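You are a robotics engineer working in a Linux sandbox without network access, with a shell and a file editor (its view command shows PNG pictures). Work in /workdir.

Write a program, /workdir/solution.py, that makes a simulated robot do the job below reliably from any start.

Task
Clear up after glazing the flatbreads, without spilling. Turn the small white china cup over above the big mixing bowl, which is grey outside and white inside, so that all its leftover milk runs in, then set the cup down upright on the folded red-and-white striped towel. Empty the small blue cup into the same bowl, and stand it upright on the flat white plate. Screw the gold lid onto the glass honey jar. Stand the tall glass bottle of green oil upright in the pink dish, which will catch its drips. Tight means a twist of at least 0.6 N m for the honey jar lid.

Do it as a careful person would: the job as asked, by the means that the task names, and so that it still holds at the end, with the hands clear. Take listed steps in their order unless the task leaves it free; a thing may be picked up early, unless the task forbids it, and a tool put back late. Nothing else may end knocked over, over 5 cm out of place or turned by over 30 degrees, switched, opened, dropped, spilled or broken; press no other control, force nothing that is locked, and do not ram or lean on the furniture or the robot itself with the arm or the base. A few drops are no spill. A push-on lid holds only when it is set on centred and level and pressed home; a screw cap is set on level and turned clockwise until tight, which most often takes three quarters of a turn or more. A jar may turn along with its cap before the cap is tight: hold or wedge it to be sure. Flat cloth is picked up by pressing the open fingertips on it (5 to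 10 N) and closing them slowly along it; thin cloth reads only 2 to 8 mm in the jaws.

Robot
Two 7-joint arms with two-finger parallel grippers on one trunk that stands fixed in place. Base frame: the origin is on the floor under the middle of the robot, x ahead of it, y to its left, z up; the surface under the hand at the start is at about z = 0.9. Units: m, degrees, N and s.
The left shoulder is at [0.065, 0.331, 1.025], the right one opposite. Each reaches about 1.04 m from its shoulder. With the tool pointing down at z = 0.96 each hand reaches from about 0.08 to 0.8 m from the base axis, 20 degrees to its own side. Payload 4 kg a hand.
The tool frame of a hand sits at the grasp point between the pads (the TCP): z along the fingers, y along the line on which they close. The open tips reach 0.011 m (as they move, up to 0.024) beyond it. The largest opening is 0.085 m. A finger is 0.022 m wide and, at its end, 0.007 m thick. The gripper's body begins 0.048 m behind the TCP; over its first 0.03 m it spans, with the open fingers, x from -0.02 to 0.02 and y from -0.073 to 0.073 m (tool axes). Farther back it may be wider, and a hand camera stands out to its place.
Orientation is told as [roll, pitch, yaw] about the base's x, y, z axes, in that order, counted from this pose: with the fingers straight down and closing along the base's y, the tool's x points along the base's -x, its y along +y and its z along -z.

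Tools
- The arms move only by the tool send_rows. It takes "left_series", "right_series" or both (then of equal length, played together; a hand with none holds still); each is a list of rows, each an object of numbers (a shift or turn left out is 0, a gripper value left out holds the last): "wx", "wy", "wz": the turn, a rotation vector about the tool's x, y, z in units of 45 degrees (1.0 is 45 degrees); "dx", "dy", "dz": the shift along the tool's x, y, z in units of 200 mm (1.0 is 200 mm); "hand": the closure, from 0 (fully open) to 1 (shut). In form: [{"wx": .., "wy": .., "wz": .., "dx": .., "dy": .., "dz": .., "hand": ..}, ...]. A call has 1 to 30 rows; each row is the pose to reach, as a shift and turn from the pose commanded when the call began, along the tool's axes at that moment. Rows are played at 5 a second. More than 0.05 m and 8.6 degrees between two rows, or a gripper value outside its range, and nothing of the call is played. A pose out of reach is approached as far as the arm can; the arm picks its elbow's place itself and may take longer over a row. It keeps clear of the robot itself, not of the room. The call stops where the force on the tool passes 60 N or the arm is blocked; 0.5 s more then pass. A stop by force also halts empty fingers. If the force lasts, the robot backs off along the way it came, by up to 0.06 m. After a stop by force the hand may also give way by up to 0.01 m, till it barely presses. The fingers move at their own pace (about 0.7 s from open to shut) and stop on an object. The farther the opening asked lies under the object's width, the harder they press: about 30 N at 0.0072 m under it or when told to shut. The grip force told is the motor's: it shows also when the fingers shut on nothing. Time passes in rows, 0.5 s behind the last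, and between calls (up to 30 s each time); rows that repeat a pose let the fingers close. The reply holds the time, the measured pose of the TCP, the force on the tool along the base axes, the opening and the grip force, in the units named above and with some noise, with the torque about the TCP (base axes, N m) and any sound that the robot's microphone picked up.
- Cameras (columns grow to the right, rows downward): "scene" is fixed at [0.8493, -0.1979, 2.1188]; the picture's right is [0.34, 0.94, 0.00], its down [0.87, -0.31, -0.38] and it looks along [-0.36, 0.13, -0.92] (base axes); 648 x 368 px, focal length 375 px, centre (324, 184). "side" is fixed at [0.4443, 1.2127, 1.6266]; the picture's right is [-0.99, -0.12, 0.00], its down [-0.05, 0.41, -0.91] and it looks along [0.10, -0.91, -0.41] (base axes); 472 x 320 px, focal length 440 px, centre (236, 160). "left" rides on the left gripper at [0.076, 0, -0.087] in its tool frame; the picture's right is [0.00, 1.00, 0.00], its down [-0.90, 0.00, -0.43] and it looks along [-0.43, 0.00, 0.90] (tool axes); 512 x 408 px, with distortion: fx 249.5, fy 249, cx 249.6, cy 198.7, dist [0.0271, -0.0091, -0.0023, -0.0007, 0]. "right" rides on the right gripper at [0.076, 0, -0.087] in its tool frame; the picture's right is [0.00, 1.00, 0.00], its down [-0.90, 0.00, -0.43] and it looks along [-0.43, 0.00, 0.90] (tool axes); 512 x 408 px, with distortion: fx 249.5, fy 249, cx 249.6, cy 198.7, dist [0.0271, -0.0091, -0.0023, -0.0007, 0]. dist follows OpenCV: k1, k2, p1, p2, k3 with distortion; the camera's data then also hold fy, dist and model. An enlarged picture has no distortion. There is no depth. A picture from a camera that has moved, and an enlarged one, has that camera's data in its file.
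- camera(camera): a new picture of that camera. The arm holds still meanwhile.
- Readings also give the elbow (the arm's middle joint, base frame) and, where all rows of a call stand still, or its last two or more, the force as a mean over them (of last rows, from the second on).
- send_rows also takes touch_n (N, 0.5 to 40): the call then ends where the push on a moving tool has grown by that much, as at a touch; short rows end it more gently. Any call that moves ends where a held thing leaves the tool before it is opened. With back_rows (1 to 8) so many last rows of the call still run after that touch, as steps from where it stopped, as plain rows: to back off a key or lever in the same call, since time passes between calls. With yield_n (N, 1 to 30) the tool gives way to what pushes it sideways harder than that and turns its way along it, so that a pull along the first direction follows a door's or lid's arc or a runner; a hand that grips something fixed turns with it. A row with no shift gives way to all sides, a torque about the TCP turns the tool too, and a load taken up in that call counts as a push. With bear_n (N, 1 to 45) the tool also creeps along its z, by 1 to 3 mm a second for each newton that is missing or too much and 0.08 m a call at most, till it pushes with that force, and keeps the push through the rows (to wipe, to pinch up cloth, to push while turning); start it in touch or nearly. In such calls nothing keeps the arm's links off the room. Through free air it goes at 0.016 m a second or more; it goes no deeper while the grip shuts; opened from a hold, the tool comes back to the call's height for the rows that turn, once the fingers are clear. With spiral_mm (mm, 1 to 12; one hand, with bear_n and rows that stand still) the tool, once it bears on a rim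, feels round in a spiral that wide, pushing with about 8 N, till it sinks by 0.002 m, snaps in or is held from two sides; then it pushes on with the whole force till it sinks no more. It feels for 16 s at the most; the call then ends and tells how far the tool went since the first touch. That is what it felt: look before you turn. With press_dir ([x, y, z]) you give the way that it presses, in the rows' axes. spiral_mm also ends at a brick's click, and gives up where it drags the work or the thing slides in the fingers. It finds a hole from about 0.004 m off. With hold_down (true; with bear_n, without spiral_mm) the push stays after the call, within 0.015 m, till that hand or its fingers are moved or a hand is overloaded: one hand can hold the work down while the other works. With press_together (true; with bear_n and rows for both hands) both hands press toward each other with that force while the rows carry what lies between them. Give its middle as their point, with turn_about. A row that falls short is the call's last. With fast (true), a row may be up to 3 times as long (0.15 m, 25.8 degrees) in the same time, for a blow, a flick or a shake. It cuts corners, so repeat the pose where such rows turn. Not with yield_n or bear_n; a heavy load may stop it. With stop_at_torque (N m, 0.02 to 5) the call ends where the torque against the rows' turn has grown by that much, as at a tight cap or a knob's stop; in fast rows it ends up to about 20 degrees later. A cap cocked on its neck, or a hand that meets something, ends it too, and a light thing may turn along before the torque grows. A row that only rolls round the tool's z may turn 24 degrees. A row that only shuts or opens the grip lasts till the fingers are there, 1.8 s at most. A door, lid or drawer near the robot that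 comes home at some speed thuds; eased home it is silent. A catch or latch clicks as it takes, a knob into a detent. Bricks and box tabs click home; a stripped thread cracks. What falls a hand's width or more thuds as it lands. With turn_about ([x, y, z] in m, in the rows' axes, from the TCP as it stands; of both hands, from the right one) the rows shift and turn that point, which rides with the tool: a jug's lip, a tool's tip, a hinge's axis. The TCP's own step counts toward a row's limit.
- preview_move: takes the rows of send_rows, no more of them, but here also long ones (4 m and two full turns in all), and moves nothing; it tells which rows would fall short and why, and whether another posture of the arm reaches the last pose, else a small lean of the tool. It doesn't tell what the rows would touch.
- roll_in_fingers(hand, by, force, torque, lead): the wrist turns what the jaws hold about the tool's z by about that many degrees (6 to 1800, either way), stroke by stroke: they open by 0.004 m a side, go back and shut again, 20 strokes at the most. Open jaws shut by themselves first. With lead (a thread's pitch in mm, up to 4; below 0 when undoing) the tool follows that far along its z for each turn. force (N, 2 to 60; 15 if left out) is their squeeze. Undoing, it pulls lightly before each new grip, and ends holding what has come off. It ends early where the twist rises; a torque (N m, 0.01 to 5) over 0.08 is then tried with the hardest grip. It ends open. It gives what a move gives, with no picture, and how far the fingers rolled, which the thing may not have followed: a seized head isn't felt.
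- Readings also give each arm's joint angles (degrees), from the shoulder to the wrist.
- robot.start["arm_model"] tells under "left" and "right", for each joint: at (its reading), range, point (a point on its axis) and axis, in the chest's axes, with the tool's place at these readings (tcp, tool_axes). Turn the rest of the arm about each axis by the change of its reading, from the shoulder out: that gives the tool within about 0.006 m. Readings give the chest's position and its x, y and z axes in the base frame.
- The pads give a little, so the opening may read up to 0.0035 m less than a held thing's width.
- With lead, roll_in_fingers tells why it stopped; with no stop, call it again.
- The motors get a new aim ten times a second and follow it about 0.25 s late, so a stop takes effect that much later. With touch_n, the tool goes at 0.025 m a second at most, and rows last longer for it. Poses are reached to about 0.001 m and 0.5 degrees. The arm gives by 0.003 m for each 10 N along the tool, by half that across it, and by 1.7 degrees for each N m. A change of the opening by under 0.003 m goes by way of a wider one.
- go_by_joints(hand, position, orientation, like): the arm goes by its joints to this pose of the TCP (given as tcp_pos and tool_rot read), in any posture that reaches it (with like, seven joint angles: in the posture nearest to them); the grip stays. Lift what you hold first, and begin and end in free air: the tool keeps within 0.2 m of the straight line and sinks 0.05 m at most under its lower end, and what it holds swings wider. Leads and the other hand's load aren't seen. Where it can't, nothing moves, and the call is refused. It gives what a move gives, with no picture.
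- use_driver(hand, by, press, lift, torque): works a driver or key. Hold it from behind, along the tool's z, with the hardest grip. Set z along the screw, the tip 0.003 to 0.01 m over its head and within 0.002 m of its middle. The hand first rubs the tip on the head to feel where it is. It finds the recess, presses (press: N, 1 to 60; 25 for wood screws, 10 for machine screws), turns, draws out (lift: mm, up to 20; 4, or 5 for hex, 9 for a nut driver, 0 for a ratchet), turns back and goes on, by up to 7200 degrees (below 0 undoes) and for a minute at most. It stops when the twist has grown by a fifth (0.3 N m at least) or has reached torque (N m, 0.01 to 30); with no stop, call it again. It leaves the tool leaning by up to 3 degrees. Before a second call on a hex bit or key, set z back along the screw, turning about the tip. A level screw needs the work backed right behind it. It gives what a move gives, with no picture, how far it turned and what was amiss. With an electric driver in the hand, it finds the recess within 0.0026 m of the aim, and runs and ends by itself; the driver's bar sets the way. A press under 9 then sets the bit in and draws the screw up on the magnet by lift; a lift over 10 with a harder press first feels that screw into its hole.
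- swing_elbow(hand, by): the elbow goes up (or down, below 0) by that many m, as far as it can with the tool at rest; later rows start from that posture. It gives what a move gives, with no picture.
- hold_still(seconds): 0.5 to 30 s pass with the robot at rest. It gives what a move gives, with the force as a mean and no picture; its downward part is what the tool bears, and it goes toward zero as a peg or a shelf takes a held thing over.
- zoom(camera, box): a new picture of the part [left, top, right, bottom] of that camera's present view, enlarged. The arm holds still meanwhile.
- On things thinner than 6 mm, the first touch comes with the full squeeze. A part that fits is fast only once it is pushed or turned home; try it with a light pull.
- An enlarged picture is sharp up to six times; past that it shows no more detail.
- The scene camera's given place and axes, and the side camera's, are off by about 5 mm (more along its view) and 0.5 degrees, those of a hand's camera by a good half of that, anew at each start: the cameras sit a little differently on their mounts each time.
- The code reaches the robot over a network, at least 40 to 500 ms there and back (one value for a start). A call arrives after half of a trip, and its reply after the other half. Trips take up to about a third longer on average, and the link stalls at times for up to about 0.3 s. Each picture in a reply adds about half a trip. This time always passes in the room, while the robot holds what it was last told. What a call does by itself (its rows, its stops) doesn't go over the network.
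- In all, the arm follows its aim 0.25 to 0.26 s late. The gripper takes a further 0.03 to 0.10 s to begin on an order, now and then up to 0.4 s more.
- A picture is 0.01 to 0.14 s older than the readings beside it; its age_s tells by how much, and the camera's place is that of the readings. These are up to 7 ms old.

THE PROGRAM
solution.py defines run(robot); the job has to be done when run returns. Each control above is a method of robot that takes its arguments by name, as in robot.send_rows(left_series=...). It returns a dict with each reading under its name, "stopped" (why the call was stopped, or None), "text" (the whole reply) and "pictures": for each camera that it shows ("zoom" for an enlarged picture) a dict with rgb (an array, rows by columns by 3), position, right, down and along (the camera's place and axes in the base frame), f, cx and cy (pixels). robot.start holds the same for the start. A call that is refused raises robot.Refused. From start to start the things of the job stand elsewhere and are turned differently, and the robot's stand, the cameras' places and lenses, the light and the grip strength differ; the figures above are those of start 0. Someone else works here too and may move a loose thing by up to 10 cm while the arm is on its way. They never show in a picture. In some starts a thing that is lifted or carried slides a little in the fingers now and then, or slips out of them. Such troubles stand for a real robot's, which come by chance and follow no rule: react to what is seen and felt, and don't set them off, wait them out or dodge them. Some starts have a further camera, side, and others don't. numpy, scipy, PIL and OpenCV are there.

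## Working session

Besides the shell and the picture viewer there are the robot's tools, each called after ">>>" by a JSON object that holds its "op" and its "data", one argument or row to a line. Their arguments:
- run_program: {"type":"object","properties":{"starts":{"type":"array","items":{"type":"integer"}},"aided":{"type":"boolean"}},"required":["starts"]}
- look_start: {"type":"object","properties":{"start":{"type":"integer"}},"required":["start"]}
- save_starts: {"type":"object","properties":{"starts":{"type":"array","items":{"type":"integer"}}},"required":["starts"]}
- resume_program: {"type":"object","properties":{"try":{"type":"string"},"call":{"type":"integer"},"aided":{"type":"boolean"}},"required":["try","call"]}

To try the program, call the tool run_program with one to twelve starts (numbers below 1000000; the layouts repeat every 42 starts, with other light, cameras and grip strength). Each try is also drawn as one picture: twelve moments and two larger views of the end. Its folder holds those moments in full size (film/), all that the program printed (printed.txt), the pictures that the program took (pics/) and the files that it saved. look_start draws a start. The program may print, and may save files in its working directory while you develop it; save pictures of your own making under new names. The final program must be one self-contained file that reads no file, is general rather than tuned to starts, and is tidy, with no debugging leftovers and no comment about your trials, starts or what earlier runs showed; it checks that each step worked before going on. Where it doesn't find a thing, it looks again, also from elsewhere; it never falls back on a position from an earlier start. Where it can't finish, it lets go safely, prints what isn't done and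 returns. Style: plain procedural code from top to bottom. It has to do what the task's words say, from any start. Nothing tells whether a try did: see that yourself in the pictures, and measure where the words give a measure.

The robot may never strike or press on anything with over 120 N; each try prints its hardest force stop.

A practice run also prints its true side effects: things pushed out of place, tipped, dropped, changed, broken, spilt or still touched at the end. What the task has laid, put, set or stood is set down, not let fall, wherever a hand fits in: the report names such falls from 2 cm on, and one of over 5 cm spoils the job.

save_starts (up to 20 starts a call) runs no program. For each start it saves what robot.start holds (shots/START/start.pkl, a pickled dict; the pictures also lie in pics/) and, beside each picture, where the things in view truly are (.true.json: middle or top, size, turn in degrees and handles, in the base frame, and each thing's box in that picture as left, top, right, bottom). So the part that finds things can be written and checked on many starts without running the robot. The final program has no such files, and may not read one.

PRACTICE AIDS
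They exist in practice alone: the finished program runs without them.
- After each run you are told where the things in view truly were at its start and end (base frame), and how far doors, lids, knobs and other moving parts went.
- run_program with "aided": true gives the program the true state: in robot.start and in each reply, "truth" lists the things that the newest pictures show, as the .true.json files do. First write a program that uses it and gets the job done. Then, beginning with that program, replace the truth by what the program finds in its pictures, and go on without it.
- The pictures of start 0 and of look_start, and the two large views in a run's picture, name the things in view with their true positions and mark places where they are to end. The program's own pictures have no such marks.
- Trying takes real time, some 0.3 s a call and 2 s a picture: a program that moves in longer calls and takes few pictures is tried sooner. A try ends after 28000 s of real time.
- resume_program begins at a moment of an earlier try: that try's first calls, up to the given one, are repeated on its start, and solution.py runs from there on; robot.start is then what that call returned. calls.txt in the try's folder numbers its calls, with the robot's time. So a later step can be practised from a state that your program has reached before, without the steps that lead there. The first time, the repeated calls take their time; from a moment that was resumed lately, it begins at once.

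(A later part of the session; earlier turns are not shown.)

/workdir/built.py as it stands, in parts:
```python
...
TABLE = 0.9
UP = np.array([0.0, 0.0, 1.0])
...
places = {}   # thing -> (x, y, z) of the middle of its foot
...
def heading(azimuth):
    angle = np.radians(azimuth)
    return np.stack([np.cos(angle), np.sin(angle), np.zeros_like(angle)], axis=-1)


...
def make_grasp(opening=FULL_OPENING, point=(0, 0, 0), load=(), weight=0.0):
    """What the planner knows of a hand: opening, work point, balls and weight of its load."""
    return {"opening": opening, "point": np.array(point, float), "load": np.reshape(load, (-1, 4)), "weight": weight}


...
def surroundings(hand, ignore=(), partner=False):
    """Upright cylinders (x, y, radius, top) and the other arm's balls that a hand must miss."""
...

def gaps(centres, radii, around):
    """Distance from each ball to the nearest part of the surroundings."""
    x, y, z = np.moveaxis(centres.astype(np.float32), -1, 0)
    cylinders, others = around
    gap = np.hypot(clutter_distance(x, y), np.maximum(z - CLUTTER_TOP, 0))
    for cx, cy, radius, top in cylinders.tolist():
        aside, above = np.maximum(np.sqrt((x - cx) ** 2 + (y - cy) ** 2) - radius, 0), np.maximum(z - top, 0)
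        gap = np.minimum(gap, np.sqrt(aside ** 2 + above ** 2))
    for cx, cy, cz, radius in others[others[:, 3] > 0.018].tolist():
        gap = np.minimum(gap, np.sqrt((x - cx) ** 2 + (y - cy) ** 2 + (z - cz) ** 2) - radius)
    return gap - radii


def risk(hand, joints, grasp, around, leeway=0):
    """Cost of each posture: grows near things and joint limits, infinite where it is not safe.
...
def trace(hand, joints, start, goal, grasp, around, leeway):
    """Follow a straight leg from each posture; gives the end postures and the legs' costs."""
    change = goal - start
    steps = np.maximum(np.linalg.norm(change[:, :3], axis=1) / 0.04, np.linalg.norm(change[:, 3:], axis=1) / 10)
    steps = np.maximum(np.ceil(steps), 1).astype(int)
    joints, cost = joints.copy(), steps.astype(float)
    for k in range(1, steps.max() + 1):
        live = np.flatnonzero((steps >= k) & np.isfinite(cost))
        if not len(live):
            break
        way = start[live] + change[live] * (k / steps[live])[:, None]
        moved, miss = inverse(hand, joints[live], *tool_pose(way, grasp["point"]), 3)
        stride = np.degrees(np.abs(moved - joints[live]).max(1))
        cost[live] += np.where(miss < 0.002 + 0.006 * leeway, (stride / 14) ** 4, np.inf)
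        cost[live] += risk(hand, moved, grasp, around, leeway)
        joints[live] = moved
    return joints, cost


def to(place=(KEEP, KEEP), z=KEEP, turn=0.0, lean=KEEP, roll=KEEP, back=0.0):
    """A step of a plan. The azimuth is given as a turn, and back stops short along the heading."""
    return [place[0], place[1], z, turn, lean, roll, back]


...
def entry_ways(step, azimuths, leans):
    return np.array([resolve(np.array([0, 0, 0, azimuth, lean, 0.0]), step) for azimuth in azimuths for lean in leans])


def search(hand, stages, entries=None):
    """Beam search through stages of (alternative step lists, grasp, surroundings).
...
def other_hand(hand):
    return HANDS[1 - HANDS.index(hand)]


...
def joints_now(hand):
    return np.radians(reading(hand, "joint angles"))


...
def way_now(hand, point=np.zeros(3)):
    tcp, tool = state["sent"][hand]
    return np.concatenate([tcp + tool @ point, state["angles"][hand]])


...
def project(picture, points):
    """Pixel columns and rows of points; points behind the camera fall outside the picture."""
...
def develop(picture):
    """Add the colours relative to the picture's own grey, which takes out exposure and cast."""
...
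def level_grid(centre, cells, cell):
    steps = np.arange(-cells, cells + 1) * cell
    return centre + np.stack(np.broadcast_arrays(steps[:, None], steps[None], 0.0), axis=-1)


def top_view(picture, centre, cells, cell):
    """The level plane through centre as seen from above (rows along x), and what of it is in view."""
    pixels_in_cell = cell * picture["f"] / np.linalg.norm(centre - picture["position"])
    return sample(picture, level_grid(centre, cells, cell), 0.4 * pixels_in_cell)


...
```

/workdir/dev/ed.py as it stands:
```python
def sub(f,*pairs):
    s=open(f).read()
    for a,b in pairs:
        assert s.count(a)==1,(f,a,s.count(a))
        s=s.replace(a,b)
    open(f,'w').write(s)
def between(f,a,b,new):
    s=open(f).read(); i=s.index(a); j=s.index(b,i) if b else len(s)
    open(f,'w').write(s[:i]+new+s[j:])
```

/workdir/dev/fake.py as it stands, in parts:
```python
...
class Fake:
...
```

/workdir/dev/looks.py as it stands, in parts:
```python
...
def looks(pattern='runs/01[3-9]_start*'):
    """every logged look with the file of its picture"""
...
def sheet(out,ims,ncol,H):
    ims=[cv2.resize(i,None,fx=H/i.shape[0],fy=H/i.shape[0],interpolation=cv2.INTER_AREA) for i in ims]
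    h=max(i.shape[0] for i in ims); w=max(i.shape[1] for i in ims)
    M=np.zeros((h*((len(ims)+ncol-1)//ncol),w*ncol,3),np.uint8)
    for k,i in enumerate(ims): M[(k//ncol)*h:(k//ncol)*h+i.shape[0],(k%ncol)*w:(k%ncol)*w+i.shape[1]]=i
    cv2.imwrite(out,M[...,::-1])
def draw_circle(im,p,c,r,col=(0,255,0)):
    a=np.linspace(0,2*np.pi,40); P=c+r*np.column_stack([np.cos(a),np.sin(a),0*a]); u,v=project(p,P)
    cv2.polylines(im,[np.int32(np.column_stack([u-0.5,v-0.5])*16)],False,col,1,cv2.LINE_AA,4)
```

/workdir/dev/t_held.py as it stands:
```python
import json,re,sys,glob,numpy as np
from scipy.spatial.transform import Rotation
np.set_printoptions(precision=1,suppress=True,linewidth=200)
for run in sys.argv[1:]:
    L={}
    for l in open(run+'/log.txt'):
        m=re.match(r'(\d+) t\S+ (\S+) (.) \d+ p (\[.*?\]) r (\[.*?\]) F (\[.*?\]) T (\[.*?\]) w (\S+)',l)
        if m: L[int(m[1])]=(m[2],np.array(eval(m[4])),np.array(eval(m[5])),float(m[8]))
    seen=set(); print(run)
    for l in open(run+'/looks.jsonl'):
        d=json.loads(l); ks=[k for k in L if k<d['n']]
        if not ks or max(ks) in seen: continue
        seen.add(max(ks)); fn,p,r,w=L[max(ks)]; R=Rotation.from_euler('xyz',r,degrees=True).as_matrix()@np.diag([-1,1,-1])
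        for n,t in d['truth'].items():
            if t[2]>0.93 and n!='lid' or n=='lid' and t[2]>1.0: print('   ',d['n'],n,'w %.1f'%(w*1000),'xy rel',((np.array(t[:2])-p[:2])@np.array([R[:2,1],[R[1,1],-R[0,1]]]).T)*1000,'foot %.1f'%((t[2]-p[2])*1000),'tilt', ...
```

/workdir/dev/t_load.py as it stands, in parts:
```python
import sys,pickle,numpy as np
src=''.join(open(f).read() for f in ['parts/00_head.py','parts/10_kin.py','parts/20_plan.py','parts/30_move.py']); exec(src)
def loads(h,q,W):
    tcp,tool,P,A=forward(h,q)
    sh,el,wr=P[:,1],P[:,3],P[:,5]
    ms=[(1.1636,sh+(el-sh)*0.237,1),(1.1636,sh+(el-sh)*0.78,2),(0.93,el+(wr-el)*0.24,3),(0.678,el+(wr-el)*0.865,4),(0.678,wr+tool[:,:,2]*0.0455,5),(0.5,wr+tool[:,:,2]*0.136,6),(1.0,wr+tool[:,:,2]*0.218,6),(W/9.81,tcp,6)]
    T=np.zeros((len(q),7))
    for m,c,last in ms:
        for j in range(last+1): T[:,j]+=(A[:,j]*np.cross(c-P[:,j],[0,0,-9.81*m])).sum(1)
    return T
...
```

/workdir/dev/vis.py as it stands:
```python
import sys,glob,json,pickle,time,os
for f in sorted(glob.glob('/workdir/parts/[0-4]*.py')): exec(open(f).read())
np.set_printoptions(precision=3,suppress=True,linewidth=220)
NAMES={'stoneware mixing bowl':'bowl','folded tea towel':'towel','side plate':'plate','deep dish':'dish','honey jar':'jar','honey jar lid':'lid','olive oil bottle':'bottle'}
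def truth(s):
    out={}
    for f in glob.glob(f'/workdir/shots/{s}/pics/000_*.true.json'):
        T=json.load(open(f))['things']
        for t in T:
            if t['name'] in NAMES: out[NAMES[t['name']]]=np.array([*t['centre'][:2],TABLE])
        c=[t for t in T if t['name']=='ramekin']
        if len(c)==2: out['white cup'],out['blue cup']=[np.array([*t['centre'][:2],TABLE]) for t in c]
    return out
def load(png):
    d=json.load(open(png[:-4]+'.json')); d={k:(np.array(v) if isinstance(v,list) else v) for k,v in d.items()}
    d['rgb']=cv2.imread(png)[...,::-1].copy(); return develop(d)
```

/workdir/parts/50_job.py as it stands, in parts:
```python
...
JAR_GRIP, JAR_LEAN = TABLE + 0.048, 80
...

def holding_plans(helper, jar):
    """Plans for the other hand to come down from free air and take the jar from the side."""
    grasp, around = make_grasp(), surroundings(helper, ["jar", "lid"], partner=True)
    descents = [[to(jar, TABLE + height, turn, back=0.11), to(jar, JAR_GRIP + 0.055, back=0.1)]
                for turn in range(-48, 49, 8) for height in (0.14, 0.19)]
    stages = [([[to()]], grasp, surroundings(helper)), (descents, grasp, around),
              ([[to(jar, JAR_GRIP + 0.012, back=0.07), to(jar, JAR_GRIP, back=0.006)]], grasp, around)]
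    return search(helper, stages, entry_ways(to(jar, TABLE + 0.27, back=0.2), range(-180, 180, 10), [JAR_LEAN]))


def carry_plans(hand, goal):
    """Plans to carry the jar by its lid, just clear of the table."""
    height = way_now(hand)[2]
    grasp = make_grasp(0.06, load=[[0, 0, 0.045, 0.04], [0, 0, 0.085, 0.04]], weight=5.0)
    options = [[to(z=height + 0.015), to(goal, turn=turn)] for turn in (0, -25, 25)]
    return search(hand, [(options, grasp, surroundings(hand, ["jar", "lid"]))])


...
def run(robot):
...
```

```bash
cd /workdir; cat > /tmp/e4.py <<'EOF'
import sys; sys.path.insert(0,'dev')
from ed import *
f='parts/20_plan.py'
sub(f,('''def gaps(''','''def lock(joints):
    """Cost of postures in which axes of the shoulder and wrist line up, so that the arm may turn either way."""
    sine, cosine = np.sin(joints.T), np.cos(joints.T)
    freedom = np.linalg.norm([sine[1] * cosine[4], sine[5] * cosine[2], sine[1] * sine[5]], axis=0)
    return 25 * np.maximum(1 - freedom / 0.3, 0) ** 2


def gaps('''),('cost[live] += risk(hand, moved, grasp, around, leeway)','cost[live] += lock(moved) + risk(hand, moved, grasp, around, leeway)'))
f='parts/50_job.py'
between(f,'def holding_plans(','def carry_plans','''def holding_plans(helper, jar):
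    """Plans for the other hand to come in from free air and take the jar from the side."""
    grasp, around = make_grasp(), surroundings(helper, ["jar", "lid"], partner=True)
    descents = [[to(jar, TABLE + height, turn, back=0.11), to(jar, JAR_GRIP + 0.055, back=0.1)]
                for turn in range(-48, 49, 8) for height in (0.12, 0.18)]
    stages = [([[to()]], grasp, surroundings(helper)), (descents, grasp, around),
              ([[to(jar, JAR_GRIP + 0.012, back=0.07), to(jar, JAR_GRIP, back=0.006)]], grasp, around)]
    entries = entry_ways(to(jar, TABLE + 0.27, back=0.2), range(-180, 180, 10), [JAR_LEAN])
    return search(helper, stages, entries)


''')
EOF
python3 /tmp/e4.py; ./build.sh
cat > /tmp/dbg3.py <<'EOF'
import sys
exec(open('/workdir/dev/fake.py').read().split("if __name__")[0])
np.set_printoptions(precision=3,suppress=True,linewidth=200)
_hp=holding_plans
class Stop(Exception): pass
def holding_plans(helper,jar):
    print(helper,jar,'q other',np.degrees(joints_now(other_hand(helper))).round(),way_now(other_hand(helper))[3])
    grasp, around = make_grasp(), surroundings(helper, ["jar", "lid"], partner=True)
    old=search(helper,[([[to(jar, JAR_GRIP + 0.012, back=0.07), to(jar, JAR_GRIP, back=0.006)]], make_grasp(), around)], entry_ways(to(jar, JAR_GRIP + 0.055, back=0.1), range(-180, 180, 8), [JAR_LEAN]))
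    for p in old[:3]: print('  old %.0f'%p['cost'],p['entry'][3],np.degrees(p['posture']).round())
    for p in _hp(helper,jar)[:3]: print('  new %.0f'%p['cost'],p['entry'][3],p['legs'][1][0],np.degrees(p['posture']).round())
    print({k:v[:2] for k,v in places.items()})
    raise Stop
for n in sys.argv[2].split(','):
    LOG=[];R=Fake(int(n))
    try: run(R)
    except Stop: print(n,LOG)
EOF
OMP_NUM_THREADS=1 python3 /tmp/dbg3.py built.py 4,9,12
```

```text
left [ 0.417 -0.307  0.9  ] q other [-26.  12. -35. 103.   7.  67. -69.] -57.5
  old 30 -28.0 [  62.   54.  -44.  105.  123.   95. -138.]
  old 33 -28.0 [ 69.  49. -33. 106. -61. -87.  37.]
  old 35 -28.0 [ 60.  56. -49. 105. -54. -98.  44.]
  new 85 -80.0 [  0.333  -0.236   1.02  -40.     80.      0.   ] [ 25.  10.  -2. 123.  70. -56. -44.]
  new 93 -80.0 [  0.333  -0.236   1.02  -40.     80.      0.   ] [-17.  18. -55. 122.  70. -41. -37.]
{'bottle': array([0.625, 0.206]), 'dish': array([0.879, 0.27 ]), 'bowl': array([ 0.54 , -0.043]), 'towel': array([ 0.277, -0.035]), 'plate': array([0.837, 0.046]), 'jar': array([ 0.417, -0.307]), 'white cup': array([ 0.277, -0.035]), 'blue cup': array([0.837, 0.046])}
4 ['white:l236/40', 'blue :l240/40', 'lid:r64']
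left [ 0.417 -0.152  0.9  ] q other [-23.  42. -88.  95.  43.  85. -97.] -27.5
  old 37 -132.0 [  2.  70. -39.  54. -38.  92. 113.]
  old 43 -132.0 [ -3.  76. -60.  54. -20.  86. 104.]
  old 43 -132.0 [  5.  68. -30.  54. 134. -95. -63.]
  new 55 -90.0 [   0.488   -0.068    1.08  -130.      80.       0.   ] [-43.  25. -53. 113. 110. -66. -55.]
  new 57 -80.0 [   0.485   -0.065    1.02  -128.      80.       0.   ] [-12.   6. -10. 128. -87.  77. 133.]
{'bottle': array([0.625, 0.409]), 'dish': array([0.886, 0.347]), 'bowl': array([ 0.776, -0.263]), 'towel': array([0.378, 0.007]), 'plate': array([0.781, 0.117]), 'jar': array([ 0.417, -0.152]), 'white cup': array([0.378, 0.007]), 'blue cup': array([0.781, 0.117])}
9 ['white:r242/40', 'blue :r228/40', 'lid:r77']
left [ 0.391 -0.127  0.9  ] q other [-13.  24. -62.  97.  23.  72. -87.] -32.100000000532724
  old 70 4.0 [  79.   52.  -32.   97.  -93. -109.   31.]
  old 76 -92.0 [ 31.  41.  32. 126. -97.  99. 161.]
  old 78 -92.0 [  36.   43.   39.  126.   82. -103.  -20.]
  new 125 10.0 [ 0.283 -0.146  1.08  10.    80.     0.   ] [-44. -72. -80.  69.  -1.  77. -72.]
{'bottle': array([0.471, 0.388]), 'dish': array([0.9  , 0.311]), 'bowl': array([ 0.586, -0.175]), 'towel': array([0.277, 0.059]), 'plate': array([0.872, 0.057]), 'jar': array([ 0.391, -0.127]), 'white cup': array([0.277, 0.059]), 'blue cup': array([0.872, 0.057])}
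12 ['white:l236/40', 'blue :l232/40', 'lid:r107']
```

```bash
cd /workdir; cat > /tmp/e5.py <<'EOF'
import sys; sys.path.insert(0,'dev')
from ed import *
f='parts/50_job.py'
between(f,'def holding_plans(','def carry_plans','''def holding_plans(helper, jar):
    """Plans for the other hand to take the jar from the side; the higher up they begin, the better."""
    grasp, around = make_grasp(), surroundings(helper, ["jar", "lid"], partner=True)
    descents = [[to(jar, JAR_GRIP + 0.055, turn, JAR_LEAN, back=0.1)] for turn in range(-48, 49, 8)]
    stages = [([[to()]], grasp, surroundings(helper)), (descents, grasp, around),
              ([[to(jar, JAR_GRIP + 0.012, back=0.07), to(jar, JAR_GRIP, back=0.006)]], grasp, around)]
    plans = []
    for height, back, lean in ((0.27, 0.18, 70), (0.22, 0.12, 62), (0.16, 0.12, 72), (0.11, 0.11, JAR_LEAN)):
        entries = entry_ways(to(jar, TABLE + height, back=back), range(-180, 180, 8), [lean])
        plans += [dict(plan, cost=plan["cost"] + 200 * (0.27 - height)) for plan in search(helper, stages, entries)]
    return plans


''')
EOF
python3 /tmp/e5.py; ./build.sh; sed -i 's/for p in _hp(helper,jar)\[:3\]: print(.*/for p in sorted(_hp(helper,jar),key=lambda p:p["cost"])[:2]: print("  new %.0f"%p["cost"],p["entry"][2:5],p["legs"][1][0][3],np.degrees(p["posture"]).round())/; s/old\[:3\]/old[:1]/; /print({k:v/d' /tmp/dbg3.py
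export OMP_NUM_THREADS=1; python3 /tmp/dbg3.py built.py 4,9,12,34,31,17 > /tmp/a.txt & python3 /tmp/dbg3.py built.py 27,0,6,20,26,36 > /tmp/b.txt; wait; cat /tmp/a.txt /tmp/b.txt
```

```text
left [ 0.417 -0.307  0.9  ] q other [-26.  12. -35. 103.   7.  67. -69.] -57.5
  old 30 -28.0 [  62.   54.  -44.  105.  123.   95. -138.]
  new 57 [  1.17 -60.    70.  ] -36.0 [ -13.   25.  -98.  122.  119.   35. -106.]
  new 57 [  1.17 -68.    70.  ] -36.0 [-25.  22. -92. 121. -32. -13.  53.]
4 ['white:l236/40', 'blue :l240/40', 'lid:r64']
left [ 0.417 -0.152  0.9  ] q other [-23.  42. -88.  95.  43.  85. -97.] -27.5
  old 37 -132.0 [  2.  70. -39.  54. -38.  92. 113.]
  new 41 [   1.17 -124.     70.  ] -132.0 [ -6.  54. -44.  46. -35.  99.  94.]
  new 45 [   1.17 -108.     70.  ] -132.0 [  4.  30.   0.  81. -66.  95. 115.]
9 ['white:r242/40', 'blue :r228/40', 'lid:r77']
left [ 0.391 -0.127  0.9  ] q other [-13.  24. -62.  97.  23.  72. -87.] -32.100000000532724
  old 70 4.0 [  79.   52.  -32.   97.  -93. -109.   31.]
  new 74 [  1.17 -76.    70.  ] -92.0 [ 25.  -8.  22. 129. -78.  64. 117.]
  new 82 [  1.12 -76.    62.  ] -92.0 [ 38.  -2.  20. 127. -81.  49. 113.]
12 ['white:l236/40', 'blue :l232/40', 'lid:r107']
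left [ 0.512 -0.412  0.9  ] q other [ 31.  35.  72.  87. -34.  82. -96.] -137.5
  old 68 -28.0 [  62.   59.  -34.   81.  126.   75. -127.]
  new 79 [  1.17 -68.    70.  ] -28.0 [ 11.  28. -54.  98. -21.  -5.  44.]
  new 108 [  1.06 -44.    72.  ] -28.0 [  64.   36.  -11.   96.  127.   38. -136.]
34 ['white:l236/40', 'blue :l225/40', 'lid:r89']
left [ 0.601 -0.29   0.9  ] q other [-18.  41. -47.  66.  29.  84. -86.] -62.5
  old 21 -12.0 [  59.   57.  -30.   82.  117.   81. -129.]
  new 25 [  1.17 -28.    70.  ] -12.0 [  42.   25.  -43.   97.  100.   58. -108.]
  new 26 [  1.17 -36.    70.  ] -12.0 [  56.   15.  -11.  105.  104.   31. -115.]
31 ['white:l227/40', 'blue :l223/40', 'lid:r65']
left [ 0.422 -0.675  0.9  ] q other [-37.  28.  11.  77.  -5.  75. -14.] -62.5
17 ['white:r241/40', 'blue :r226/40', 'lid:r59']
left [ 0.409 -0.783  0.9  ] q other [-50.  38.   5.  59.  -3.  83. -24.] -77.90000000015124
27 ['white:r231/40', 'blue :r233/40', 'lid:r59']
left [ 0.42  -0.545  0.9  ] q other [-54.  20. -32.  92.  11.  70. -68.] -87.5
  old 22 -60.0 [ 66.  53. -13.  84. -23. -41.  26.]
  new 26 [  1.17 -76.    70.  ] -60.0 [ 37.  32. -36.  84. -25.  -0.  44.]
  new 28 [  1.17 -60.    70.  ] -60.0 [ 52.  33. -38.  84. 105.  30. -96.]
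0 ['white:r237/40', 'blue :r231/40', 'lid:r67']
left [ 0.31  -0.262  0.9  ] q other [-111.    4. -126.  117.    4.   66.  -59.] -42.5
  old 28 -124.0 [  4.  61. -46.  85. -50.  60. 124.]
  new 30 [   1.17 -124.     70.  ] -124.0 [ -7.  52. -68.  68. -22.  72.  86.]
  new 30 [   1.17 -124.     70.  ] -124.0 [  2.  42. -38.  69. -46.  81. 100.]
6 ['white:r233/40', 'blue :l224/40', 'lid:r54']
left [ 0.411 -0.31   0.9  ] q other [-128.  -18. -114.  103.  -17.   70.  -58.] -77.5
  old 20 -100.0 [ 23.  47. -10.  98. -97.  64. 146.]
  new 24 [   1.17 -100.     70.  ] -100.0 [ 21.  25.  -2.  89. -75.  71. 110.]
  new 24 [   1.17 -100.     70.  ] -100.0 [  5.  28. -26.  88. -66.  62. 106.]
20 ['white:r242/40', 'blue :r232/40', 'lid:r62']
left [ 0.421 -0.476  0.9  ] q other [-41.  15. -24.  98.   7.  68. -72.] -87.5
  old 22 -68.0 [ 63.  46.  -1. 100.   5. -46.  -3.]
  new 25 [  1.17 -68.    70.  ] -68.0 [ 49.  20. -19.  99. -10.  -8.  16.]
  new 25 [  1.17 -68.    70.  ] -60.0 [ 49.  20. -19.  99. -10.  -8.  16.]
26 ['white:r238/40', 'blue :l244/40', 'lid:r59']
left [ 0.443 -0.292  0.9  ] q other [-126.  -28. -105.   98.  -28.   76.  -56.] -82.5
  old 20 -100.0 [ 23.  48.  -6.  94. -94.  69. 142.]
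  new 23 [   1.17 -100.     70.  ] -108.0 [ 18.  28.  -1.  84. -74.  75. 109.]
  new 23 [   1.17 -100.     70.  ] -100.0 [ 18.  28.  -1.  84. -74.  75. 109.]
36 ['white:r240/40', 'blue :r230/40', 'lid:r60']
```

```bash
cd /workdir; cat parts/40_vision.py | sed -n 1,75p; ls runs/022_start155/pics | head -50 | tr '\n' ' '; cat dev/looks.py | head -30
```

```text
# ---------------------------------------------------------------- seeing

# For each thing: circular edges (radius, height) and a coloured band (tint, inner and outer radius,
# height, share of the band that shows the tint).
LOOKS = {
    "bowl": ([(0.129, 0.125), (0.123, 0.125)], ("pale", 0.0, 0.12, 0.125, 0.9)),
    "dish": ([(0.074, 0.04), (0.068, 0.04)], ("pink", 0.06, 0.074, 0.04, 0.5)),
    "plate": ([(0.0995, 0.019)], ("pale", 0.0, 0.09, 0.015, 0.9)),
    "jar": ([(0.035, 0.065), (0.0255, 0.094)], ("honey", 0.0, 0.03, 0.07, 0.4)),
    "closed jar": ([(0.035, 0.065), (0.03, 0.098)], ("gold", 0.0, 0.028, 0.1, 0.4)),
    "lid": ([(0.03, 0.011)], ("gold", 0.0, 0.031, 0.013, 0.28)),
    "white cup": ([(0.045, 0.045), (0.0385, 0.045)], ("pale", 0.0, 0.036, 0.046, 0.8)),
    "blue cup": ([(0.045, 0.045), (0.0385, 0.045)], ("pale", 0.0, 0.036, 0.046, 0.8)),
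}
FINE_CIRCLES = {"lid": [(0.0295, 0.012)], "jar": [(0.035, 0.066), (0.0216, 0.094)]}
# The bottle is known by its dark parts: cap, oil, and the stem of stopper and pourer. Their outlines
# pass through points on level circles: (height, radius, width of the edge, angles from the far side).
BOTTLE_OUTLINES = [
    [(0.351, 0.016, 0.0028, (30, 55, 80, 105, 130))],
    [(0.198, 0.035, 0.008, (25, 50, 75)), (0.15, 0.041, 0.009, (90,)), (0.09, 0.043, 0.01, (95,)),
     (0.04, 0.041, 0.01, (100, 130, 160))],
    [(0.323, 0.0098, 0.004, (100, 140, 170)), (0.374, 0.0045, 0.0025, (90,)), (0.386, 0.004, 0.0025, (90,))]]


def project(picture, points):
    """Pixel columns and rows of points; points behind the camera fall outside the picture."""
    relative = points - picture["position"]
    depth = np.maximum(relative @ picture["along"], 1e-4)
    x, y = (np.clip(relative @ picture[axis] / depth, -2, 2) for axis in ("right", "down"))
    k1, k2, p1, p2, k3 = picture["dist"] if "dist" in picture else np.zeros(5)
    r2 = x * x + y * y
    radial = 1 + r2 * (k1 + r2 * (k2 + r2 * k3))
    x, y = (x * radial + 2 * p1 * x * y + p2 * (r2 + 2 * x * x),
            y * radial + 2 * p2 * x * y + p1 * (r2 + 2 * y * y))
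    return picture["cx"] + picture["f"] * x, picture["cy"] + picture.get("fy", picture["f"]) * y


def develop(picture):
    """Add the colours relative to the picture's own grey, which takes out exposure and cast."""
    rgb = np.asarray(picture["rgb"], np.float32)
    some = rgb[::4, ::4].reshape(-1, 3)
    bright = np.percentile(some.mean(1), 75) + 1
    plain = some[(some.min(1) > 0.55 * some.max(1)) & (some.min(1) > 0.36 * bright) & (some.max(1) < 250)]
    grey = np.median(plain, axis=0) if len(plain) > 50 else np.full(3, bright)
    colours = np.float32((rgb + 0.03 * bright) / (grey + 0.03 * bright))
    return dict(picture, colours=colours, clear=np.ones(rgb.shape[:2], np.float32))


def clear_view(picture, screens):
    """Mask of the pixels that none of the balls (x, y, z, radius) covers."""
    rows, columns = picture["rgb"].shape[:2]
    y, x = np.mgrid[2:rows:4, 2:columns:4][..., None]
    rays = picture["along"] + ((x - picture["cx"]) * picture["right"] + (y - picture["cy"]) * picture["down"]) / picture["f"]
    centres, radii = screens[:, :3] - picture["position"], screens[:, 3]
    tangents = (centres ** 2).sum(1) - radii ** 2
    away = tangents > 0.02 ** 2
    covered = rays @ centres[away].T > np.linalg.norm(rays, axis=2, keepdims=True) * np.sqrt(tangents[away])
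    return cv2.resize(np.float32(~covered.any(2)), (columns, rows))


def sample(picture, points, blur=0.0):
    """The colours at a grid of points, and which of them are in view."""
    columns, rows = (np.float32(pixels - 0.5) for pixels in project(picture, points))
    colours = cv2.GaussianBlur(picture["colours"], (0, 0), blur) if blur > 0.5 else picture["colours"]
    seen = cv2.remap(picture["clear"], columns, rows, cv2.INTER_LINEAR) > 0.9
    return cv2.remap(colours, columns, rows, cv2.INTER_LINEAR, borderMode=cv2.BORDER_REPLICATE), np.float32(seen)


def level_grid(centre, cells, cell):
    steps = np.arange(-cells, cells + 1) * cell
    return centre + np.stack(np.broadcast_arrays(steps[:, None], steps[None], 0.0), axis=-1)


def top_view(picture, centre, cells, cell):
    """The level plane through centre as seen from above (rows along x), and what of it is in view."""
000_left.json 000_left.png 000_right.json 000_right.png 000_scene.json 000_scene.png 000_side.json 000_side.png 005_scene.json 005_scene.png 006_scene.json 006_scene.png 007_zoom.json 007_zoom.png 008_scene.json 008_scene.png 009_zoom.json 009_zoom.png 010_scene.json 010_scene.png 011_zoom.json 011_zoom.png 012_scene.json 012_scene.png 013_zoom.json 013_zoom.png 014_scene.json 014_scene.png 015_zoom.json 015_zoom.png 016_scene.json 016_scene.png 017_zoom.json 017_zoom.png 018_scene.json 018_scene.png 019_zoom.json 019_zoom.png 020_scene.json 020_scene.png 021_zoom.json 021_zoom.png 022_scene.json 022_scene.png 023_zoom.json 023_zoom.png 024_zoom.json 024_zoom.png 025_zoom.json 025_zoom.png exec(open('/workdir/dev/vis.py').read())
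def looks(pattern='runs/01[3-9]_start*'):
    """every logged look with the file of its picture"""
    out=[]
    for run in sorted(glob.glob(pattern)):
        if not os.path.exists(run+'/looks.jsonl'): continue
        calls=[l.split() for l in open(run+'/calls.txt')]
        pics=[f for f in sorted(glob.glob(run+'/pics/*.png')) if not os.path.basename(f).startswith('000')]
        files=dict(zip([int(c[0]) for c in calls if c[3] in('camera','zoom')],pics))
        for l in open(run+'/looks.jsonl'):
            d=json.loads(l); d.update(run=run,s=int(run.split('start')[1]),file=files.get(d['n']),near=np.array(d['near']))
            d['true']=np.array([*d['truth'][d['name']][:2],d['near'][2]])
            if d['file']: out.append(d)
    return out
def sheet(out,ims,ncol,H):
    ims=[cv2.resize(i,None,fx=H/i.shape[0],fy=H/i.shape[0],interpolation=cv2.INTER_AREA) for i in ims]
    h=max(i.shape[0] for i in ims); w=max(i.shape[1] for i in ims)
    M=np.zeros((h*((len(ims)+ncol-1)//ncol),w*ncol,3),np.uint8)
    for k,i in enumerate(ims): M[(k//ncol)*h:(k//ncol)*h+i.shape[0],(k%ncol)*w:(k%ncol)*w+i.shape[1]]=i
    cv2.imwrite(out,M[...,::-1])
def draw_circle(im,p,c,r,col=(0,255,0)):
    a=np.linspace(0,2*np.pi,40); P=c+r*np.column_stack([np.cos(a),np.sin(a),0*a]); u,v=project(p,P)
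    cv2.polylines(im,[np.int32(np.column_stack([u-0.5,v-0.5])*16)],False,col,1,cv2.LINE_AA,4)
```

```bash
cd /workdir; cat dev/vis.py | head -20; cat > dev/t_milk.py <<'EOF'
exec(open('/workdir/dev/looks.py').read())
ims=[];rows=[]
for run in sorted(glob.glob('runs/022_start*')):
    calls=[l.split() for l in open(run+'/calls.txt')]
    pics=[f for f in sorted(glob.glob(run+'/pics/*.png')) if not os.path.basename(f).startswith('000')]
    files=dict(zip([int(c[0]) for c in calls if c[3] in('camera','zoom')],pics))
    out=[]
    for l in open(run+'/milk.jsonl'):
        d=json.loads(l); p=load(files[d['n']]); rim=np.array(d['way'][:3])
        p=develop(p); 
        c=rim-0.03*UP
        g=level_grid(c,50,0.001); 
        u,v=project(p,rim); u,v=int(u),int(v)
        im=np.ascontiguousarray(p['rgb']).copy(); draw_circle(im,p,rim,0.039); draw_circle(im,p,rim-0.03*UP,0.03,(255,0,0))
        ims.append(cv2.copyMakeBorder(im,200,200,200,200,0)[v+200-110:v+200+130,u+200-130:u+200+130])
sheet('v/milk.png',ims[:48],8,165)
EOF
python3 dev/t_milk.py
```

```text
import sys,glob,json,pickle,time,os
for f in sorted(glob.glob('/workdir/parts/[0-4]*.py')): exec(open(f).read())
np.set_printoptions(precision=3,suppress=True,linewidth=220)
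NAMES={'stoneware mixing bowl':'bowl','folded tea towel':'towel','side plate':'plate','deep dish':'dish','honey jar':'jar','honey jar lid':'lid','olive oil bottle':'bottle'}
def truth(s):
    out={}
    for f in glob.glob(f'/workdir/shots/{s}/pics/000_*.true.json'):
        T=json.load(open(f))['things']
        for t in T:
            if t['name'] in NAMES: out[NAMES[t['name']]]=np.array([*t['centre'][:2],TABLE])
        c=[t for t in T if t['name']=='ramekin']
        if len(c)==2: out['white cup'],out['blue cup']=[np.array([*t['centre'][:2],TABLE]) for t in c]
    return out
def load(png):
    d=json.load(open(png[:-4]+'.json')); d={k:(np.array(v) if isinstance(v,list) else v) for k,v in d.items()}
    d['rgb']=cv2.imread(png)[...,::-1].copy(); return develop(d)
```

View /workdir/v/milk.png

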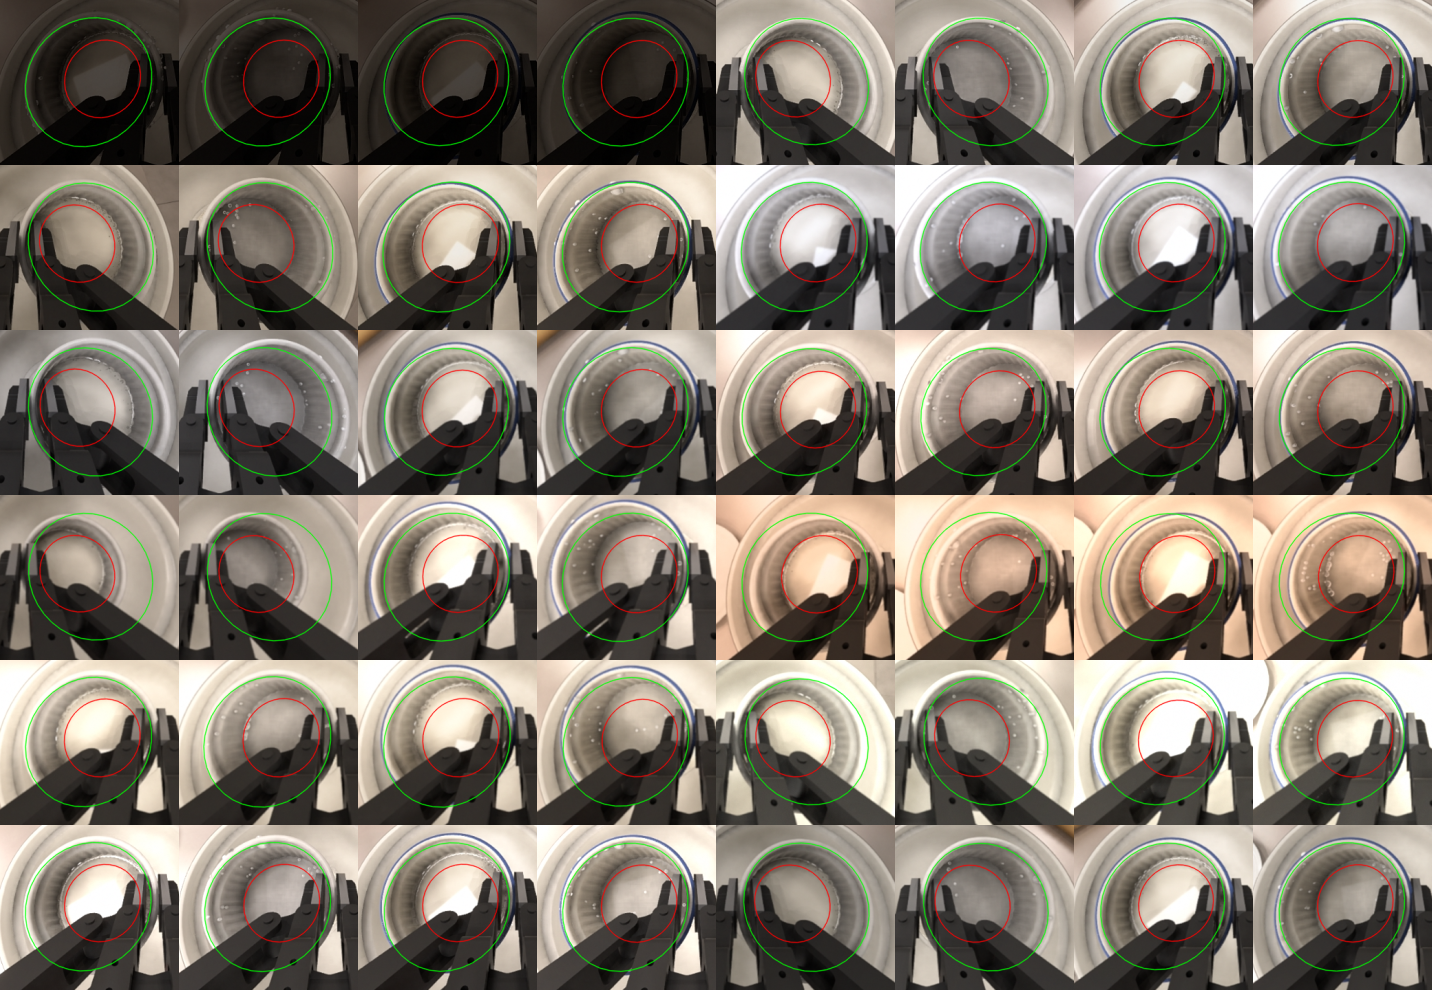

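```bash
cd /workdir; cat > dev/t_milk.py <<'EOF'
exec(open('/workdir/dev/looks.py').read())
def floor_glow(picture, way):
    floor,_ = top_view(picture, way[:3] - 0.03 * UP + 0.012 * heading(way[3]), 10, 0.001)
    whole,_ = top_view(picture, way[:3] + 0.015 * heading(way[3]), 20, 0.002)
    return np.median(floor)/np.percentile(whole,60), np.median(floor), np.median(floor)*np.median(picture['rgb']/picture['colours'])
for run in sorted(glob.glob('runs/022_start*')):
    calls=[l.split() for l in open(run+'/calls.txt')]
    pics=[f for f in sorted(glob.glob(run+'/pics/*.png')) if not os.path.basename(f).startswith('000')]
    files=dict(zip([int(c[0]) for c in calls if c[3] in('camera','zoom')],pics))
    out=[]
    for l in open(run+'/milk.jsonl'):
        d=json.loads(l); p=load(files[d['n']]); out.append(floor_glow(p,np.array(d['way'])))
    o=np.array(out); print(run[9:],o[:,0].round(2),'ratio',(o[1::2]/o[::2]).T.round(2).tolist().__repr__()[:0],*(o[1::2]/o[::2]).T.round(2))
EOF
python3 dev/t_milk.py
```

```text
start141 [1.16 0.9  1.2  1.01] ratio  [0.77 0.84] [0.64 0.69] [0.68 0.74]
start145 [1.06 0.89 1.16 0.95] ratio  [0.84 0.82] [0.74 0.74] [0.74 0.74]
start146 [1.04 0.83 1.11 1.  ] ratio  [0.8 0.9] [0.62 0.8 ] [0.71 0.79]
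start147 [1.17 0.97 1.18 1.  ] ratio  [0.82 0.84] [0.77 0.76] [0.79 0.72]
start152 [1.1  1.01 1.22 1.02] ratio  [0.92 0.84] [0.78 0.73] [0.83 0.72]
start154 [1.18 1.   1.25 1.01] ratio  [0.85 0.81] [0.78 0.74] [0.78 0.74]
start155 [1.06 0.84 1.23 1.18] ratio  [0.79 0.95] [0.68 0.81] [0.7  0.77]
start157 [1.12 0.91 1.22 1.  ] ratio  [0.81 0.82] [0.79 0.77] [0.82 0.76]
start160 [1.15 0.98 1.16 1.09] ratio  [0.85 0.94] [0.76 0.81] [0.72 0.83]
start5023 [1.11 0.92 1.07 1.09] ratio  [0.83 1.02] [0.66 0.96] [0.66 0.93]
start5040 [1.21 1.02 1.24 1.08] ratio  [0.84 0.87] [0.76 0.81] [0.71 0.83]
start5063 [1.14 0.92 1.22 1.04] ratio  [0.8  0.85] [0.74 0.74] [0.85 0.67]
```

```bash
cd /workdir; python3 dev/t_held.py runs/022* runs/01[45]* 2>/dev/null | grep -v "lid\|bottle" | awk '/^runs/{printf "\n%s",$1; last=""; next} {k=$2; if(k!=last) printf "\n   %s",k; last=k; n=NF; printf " [w%s f%s t%s]",$5,$(n-2),$n}' | cut -c1-170 | head -90
```

```text
runs/022_start141
   white [w9.6 f-45.7 t2] [w9.0 f-50.9 t6] [w8.2 f-54.4 t9]
   blue [w9.3 f-48.2 t3] [w9.3 f-48.6 t3] [w8.6 f-50.6 t6]
runs/022_start145
   white [w9.2 f-46.3 t2] [w9.2 f-45.5 t2] [w9.2 f-45.3 t2]
   blue [w9.5 f-46.9 t2] [w9.5 f-46.6 t2] [w9.2 f-47.6 t2]
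runs/022_start146
   white [w9.3 f-47.2 t3] [w9.3 f-48.2 t4] [w9.3 f-47.8 t4]
   blue [w9.0 f-48.7 t3] [w9.0 f-47.9 t2] [w9.0 f-48.6 t3]
runs/022_start147
   white [w9.4 f-48.9 t3] [w8.9 f-50.7 t5] [w8.9 f-50.7 t5]
   blue [w9.2 f-48.2 t3] [w9.2 f-49.5 t3] [w9.2 f-48.8 t3]
runs/022_start152
   white [w9.9 f-45.8 t2] [w9.9 f-46.7 t2] [w9.9 f-46.7 t2]
   blue [w9.5 f-46.1 t2] [w9.5 f-45.9 t2] [w9.5 f-45.6 t2]
runs/022_start154
   white [w9.5 f-46.9 t2] [w9.5 f-47.0 t2] [w9.5 f-46.8 t2]
   blue [w9.8 f-47.4 t3] [w9.8 f-48.5 t3] [w8.9 f-48.0 t3]
runs/022_start155
   white [w4.6 f-82.4 t9] [w4.6 f-82.7 t9] [w4.6 f-83.7 t9]
   blue [w9.3 f-45.1 t2] [w9.3 f-45.6 t2] [w8.8 f-49.3 t6]
runs/022_start157
   white [w9.4 f-47.6 t2] [w9.4 f-47.0 t2] [w9.4 f-47.2 t2]
   blue [w8.8 f-47.5 t3] [w8.8 f-47.0 t3] [w8.7 f-51.9 t6]
runs/022_start160
   white [w9.4 f-48.3 t3] [w9.4 f-49.0 t3] [w8.8 f-52.7 t6]
   blue [w9.0 f-49.3 t4] [w9.0 f-49.2 t4] [w8.3 f-55.1 t9]
runs/022_start5023
   white [w9.8 f-48.3 t2] [w9.8 f-47.4 t2] [w9.8 f-47.1 t2]
   blue [w9.0 f-47.4 t3] [w9.0 f-48.8 t3] [w9.0 f-48.0 t3]
runs/022_start5040
   white [w8.9 f-48.5 t3] [w8.9 f-49.1 t3] [w8.9 f-48.6 t3]
   blue [w9.6 f-46.5 t2] [w9.6 f-46.0 t2] [w9.6 f-46.1 t2]
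runs/022_start5063
   white [w9.4 f-47.4 t2] [w9.4 f-46.1 t2] [w8.8 f-49.8 t4]
   blue [w9.9 f-45.2 t2] [w9.9 f-45.5 t2] [w8.5 f-50.3 t5]
runs/014_start101
   white [w9.5 f-46.7 t2] [w9.5 f-46.8 t2] [w9.5 f-46.7 t2] [w9.5 f-47.3 t2]
   blue [w9.7 f-47.3 t3] [w9.7 f-47.7 t3] [w9.7 f-47.7 t3]
runs/014_start106
   white [w9.0 f-52.2 t6] [w9.0 f-51.8 t6] [w7.8 f-53.8 t8]
   blue [w10.1 f-45.2 t2] [w10.1 f-45.8 t2] [w10.1 f-45.2 t2]
runs/014_start111
   white [w9.3 f-47.2 t2] [w9.3 f-47.5 t2] [w9.3 f-47.4 t2] [w9.3 f-47.9 t2] [w9.3 f-47.6 t3]
   blue [w9.3 f-47.3 t3] [w9.3 f-48.0 t3] [w9.3 f-48.7 t3]
runs/014_start114
   white [w7.9 f-55.1 t7] [w7.9 f-55.4 t7] [w7.9 f-55.0 t7] [w7.9 f-55.5 t7]
   blue [w8.3 f-52.6 t5] [w7.9 f-55.9 t7] [w7.9 f-56.3 t7]
runs/014_start117
   white [w9.3 f-46.7 t2] [w9.3 f-47.2 t2] [w9.3 f-47.1 t2]
   blue [w9.2 f-47.0 t3] [w9.2 f-47.6 t3] [w9.2 f-47.6 t3]
runs/014_start124
   white [w9.2 f-48.5 t3] [w9.2 f-48.2 t3] [w9.2 f-48.7 t3]
   blue [w9.7 f-47.4 t3] [w9.2 f-47.4 t3] [w9.2 f-47.7 t3]
runs/014_start84
   white [w9.3 f-49.3 t3] [w9.3 f-49.5 t3] [w9.3 f-49.2 t3] [w9.3 f-48.9 t3] [w9.3 f-49.0 t3]
   blue [w8.6 f-49.5 t5] [w8.6 f-50.1 t5] [w8.6 f-49.5 t5]
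runs/014_start87
   white [w9.6 f-48.3 t3] [w9.6 f-47.7 t3] [w7.3 f-65.3 t23]
   blue [w9.2 f-48.5 t3] [w9.2 f-48.5 t3] [w9.2 f-48.0 t3]
runs/014_start89
   white [w8.9 f-46.8 t2] [w8.9 f-46.4 t2] [w8.9 f-45.7 t2] [w8.9 f-46.5 t2]
   blue [w9.2 f-46.8 t2] [w9.2 f-46.2 t2] [w9.3 f-46.6 t2]
runs/014_start92
   white [w9.3 f-46.8 t2] [w9.3 f-46.8 t2] [w8.6 f-50.3 t5]
   blue [w8.8 f-49.1 t4] [w8.8 f-48.6 t4] [w8.8 f-49.2 t4]
runs/014_start94
   white [w8.4 f-50.4 t5] [w8.4 f-51.1 t4] [w7.6 f-56.8 t9]
   blue [w9.2 f-52.0 t3] [w9.2 f-51.6 t3] [w9.2 f-51.8 t3]
runs/014_start96
   white [w9.7 f-46.6 t2] [w9.2 f-46.5 t2] [w8.9 f-49.7 t4]
   blue [w9.1 f-52.5 t5] [w8.3 f-56.0 t10] [w8.2 f-55.3 t10]
```

```bash
cd /workdir; for s in 141 146 155; do echo == $s; grep -n -B4 -A3 "left the\|slipped\|leaves" runs/022_start$s/log.txt | cut -c1-330 | head -14; done; grep -A8 "ENTER white" runs/022_start155/log.txt | cut -c1-220; cat runs/022_start141/printed.txt
```

```text
== 141
31-   look spot white cup right 31 err [ 1.3 -5.5] score 0.79 off 6
32-32 t50.4 clear_cup/carry_cup r 4 p [0.3256, 0.2281, 0.9794] r [-0.2, 39.9, -90.2] F [0.1, 0.0, -0.3] T [-0.02, 0.04, 0.0] w 0.034 q [19, 39, -56, 97, 28, 24, 10] 
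33-33 t53.6 clear_cup/carry_cup r 8 p [0.3262, 0.2287, 0.9423] r [-0.1, 40.0, -90.2] F [0.0, 0.3, 0.5] T [-0.01, 0.02, 0.0] w 0.034 q [22, 41, -51, 100, 31, 18, 9] 
34-34 t55.1 grip/set_fingers r 1 p [0.327, 0.2281, 0.9424] r [0.1, 40.0, -90.1] F [-0.7, -0.8, 0.8] T [0.01, -0.1, 0.0] w 0.0098 q [22, 41, -51, 100, 31, 18, 9] 
35:35 t58.6 clear_cup/carry_cup r 14 p [0.3258, 0.2283, 1.0897] r [-0.1, 40.0, -90.1] F [-1.2, 0.8, 0.0] T [-0.01, -0.05, -0.06] w 0.0 q [15, 34, -65, 85, 23, 41, 13] {'stopped': 'stopped in row 13 (right hand): the held thing left the tool; the commanded pose is now the measured one', 'stopped in row 13 (right hand)': 'the held
36:!!!! Trying to empty the white cup into the bowl and stand it on the towel: the right hand fell short (stopped in row 13 (right hand): the held thing left the tool; the commanded pose is now the measured one).
37-36 t60.9 release/set_fingers r 1 p [0.3248, 0.2282, 1.0894] r [-0.1, 40.0, -90.2] F [0.1, -0.1, -0.2] T [0.02, -0.03, -0.02] w 0.034 q [15, 34, -65, 86, 23, 41, 12] 
38-37 t62.8 attempt/back_off r 5 p [0.3243, 0.1739, 1.1541] r [0.1, 40.0, -90.1] F [-0.6, 0.3, -0.5] T [-0.01, -0.02, -0.04] w 0.034 q [2, 28, -75, 84, 16, 50, 18] 
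39-38 t64.2 back_off/set_fingers r 1 p [0.3246, 0.1737, 1.154] r [-0.1, 40.0, -90.2] F [0.7, -0.1, 0.8] T [0.03, 0.0, -0.03] w 0.0852 q [2, 28, -75, 84, 16, 50, 18] 
== 146
64-   look spot blue cup right 64 err [-6.8 -4.8] score 0.87 off 10
65-65 t111.0 clear_cup/carry_cup r 4 p [0.6173, 0.0959, 0.9793] r [0.1, 39.8, -150.1] F [-0.1, -0.1, -0.5] T [-0.01, -0.01, 0.02] w 0.0346 q [16, 41, -43, 85, 66, 37, -58] 
66-66 t113.2 clear_cup/carry_cup r 8 p [0.6185, 0.0956, 0.9438] r [0.2, 39.9, -150.0] F [0.9, -0.6, -0.6] T [-0.02, -0.01, 0.02] w 0.0346 q [18, 43, -38, 88, 71, 32, -65] 
67-67 t114.4 grip/set_fingers r 1 p [0.6184, 0.0958, 0.9447] r [-0.4, 39.8, -150.4] F [0.1, -0.4, 1.6] T [0.21, 0.2, 0.0] w 0.0094 q [18, 43, -39, 88, 71, 32, -64] 
68:68 t117.1 clear_cup/carry_cup r 14 p [0.6169, 0.0968, 1.0038] r [0.1, 40.2, -150.0] F [-1.9, 1.2, 1.2] T [-0.12, -0.03, -0.06] w 0.0 q [15, 40, -44, 84, 63, 39, -55] {'stopped': 'stopped in row 10 (right hand): the held thing left the tool; the commanded pose is now the measured one', 'stopped in row 10 (right hand)': 'the he
69:!!!! Trying to empty the blue cup into the bowl and stand it on the plate: the right hand fell short (stopped in row 10 (right hand): the held thing left the tool; the commanded pose is now the measured one).
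70-69 t118.3 release/set_fingers r 1 p [0.6176, 0.0953, 0.9996] r [0.2, 39.9, -150.1] F [-0.3, -0.3, 0.1] T [0.01, 0.02, 0.01] w 0.0339 q [15, 40, -44, 84, 63, 39, -55] 
71-70 t119.9 attempt/back_off r 5 p [0.5711, 0.0687, 1.0641] r [0.2, 39.9, -150.1] F [0.1, 0.4, -0.6] T [0.01, 0.05, 0.01] w 0.0339 q [10, 31, -51, 88, 56, 43, -51] 
72-71 t121.1 back_off/set_fingers r 1 p [0.5711, 0.069, 1.064] r [0.2, 39.9, -150.1] F [0.1, -0.3, -0.6] T [0.01, 0.01, 0.0] w 0.0854 q [10, 31, -51, 87, 56, 43, -51] 
== 155
== ENTER white cup right cost 355 [ 0.282  0.134  1.016 60.    40.     0.   ] [0.005 0.039 0.   ]
   look spot white cup right 28 err [-5.   1.4] score 0.81 off 18
29 t40.0 clear_cup/carry_cup r 4 p [0.2846, 0.1922, 0.9794] r [0.3, 39.9, -119.9] F [-0.2, 0.0, -0.2] T [-0.04, 0.01, -0.03] w 0.0342 q [32, 29, -54, 111, 79, 32, -78] 
30 t42.3 clear_cup/carry_cup r 8 p [0.2836, 0.1912, 0.9429] r [0.3, 40.0, -119.9] F [-0.9, 0.2, -0.6] T [0.0, 0.0, 0.0] w 0.0342 q [35, 32, -50, 114, 91, 31, -90] 
31 t43.6 grip/set_fingers r 1 p [0.2839, 0.1909, 0.9431] r [0.7, 40.0, -119.7] F [1.0, -1.1, 0.4] T [-0.06, -0.11, -0.06] w 0.0096 q [36, 32, -50, 114, 91, 31, -90] 
32 t47.2 clear_cup/carry_cup r 14 p [0.2842, 0.191, 1.1076] r [-0.1, 40.0, -120.1] F [-0.2, 0.2, -2.3] T [0.04, 0.07, -0.04] w 0.0046 q [19, 24, -72, 96, 53, 47, -50] 
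33 t52.7 carry_cup/carry r 23 p [0.5164, -0.1631, 1.1074] r [-0.2, 40.2, 167.9] F [0.1, 0.3, -1.8] T [0.07, 0.03, 0.0] w 0.0046 q [-8, 10, -53, 102, 50, 56, -78] 
   look spot bowl sceneZ 34 err [-13.5  10.9] score 0.80 off 31
35 t55.3 carry_cup/carry r 7 p [0.6391, -0.1938, 1.1077] r [-0.3, 39.9, -172.0] F [-0.6, 0.3, -2.1] T [0.09, 0.02, 0.01] w 0.0046 q [-26, 22, -58, 92, 45, 43, -41] 
Trying to empty the white cup into the bowl and stand it on the towel: the right hand fell short (stopped in row 13 (right hand): the held thing left the tool; the commanded pose is now the measured one).
All done.
blueness {'bottle': np.float32(0.049), 'dish': np.float32(0.043), 'bowl': np.float32(0.083), 'towel': np.float32(0.024), 'plate': np.float32(0.215), 'jar': np.float32(0.253), 'lid': np.float32(0.03), 'blue cup': np.float32(0.421), 'white cup': np.float32(0.03)} cpu 35
```

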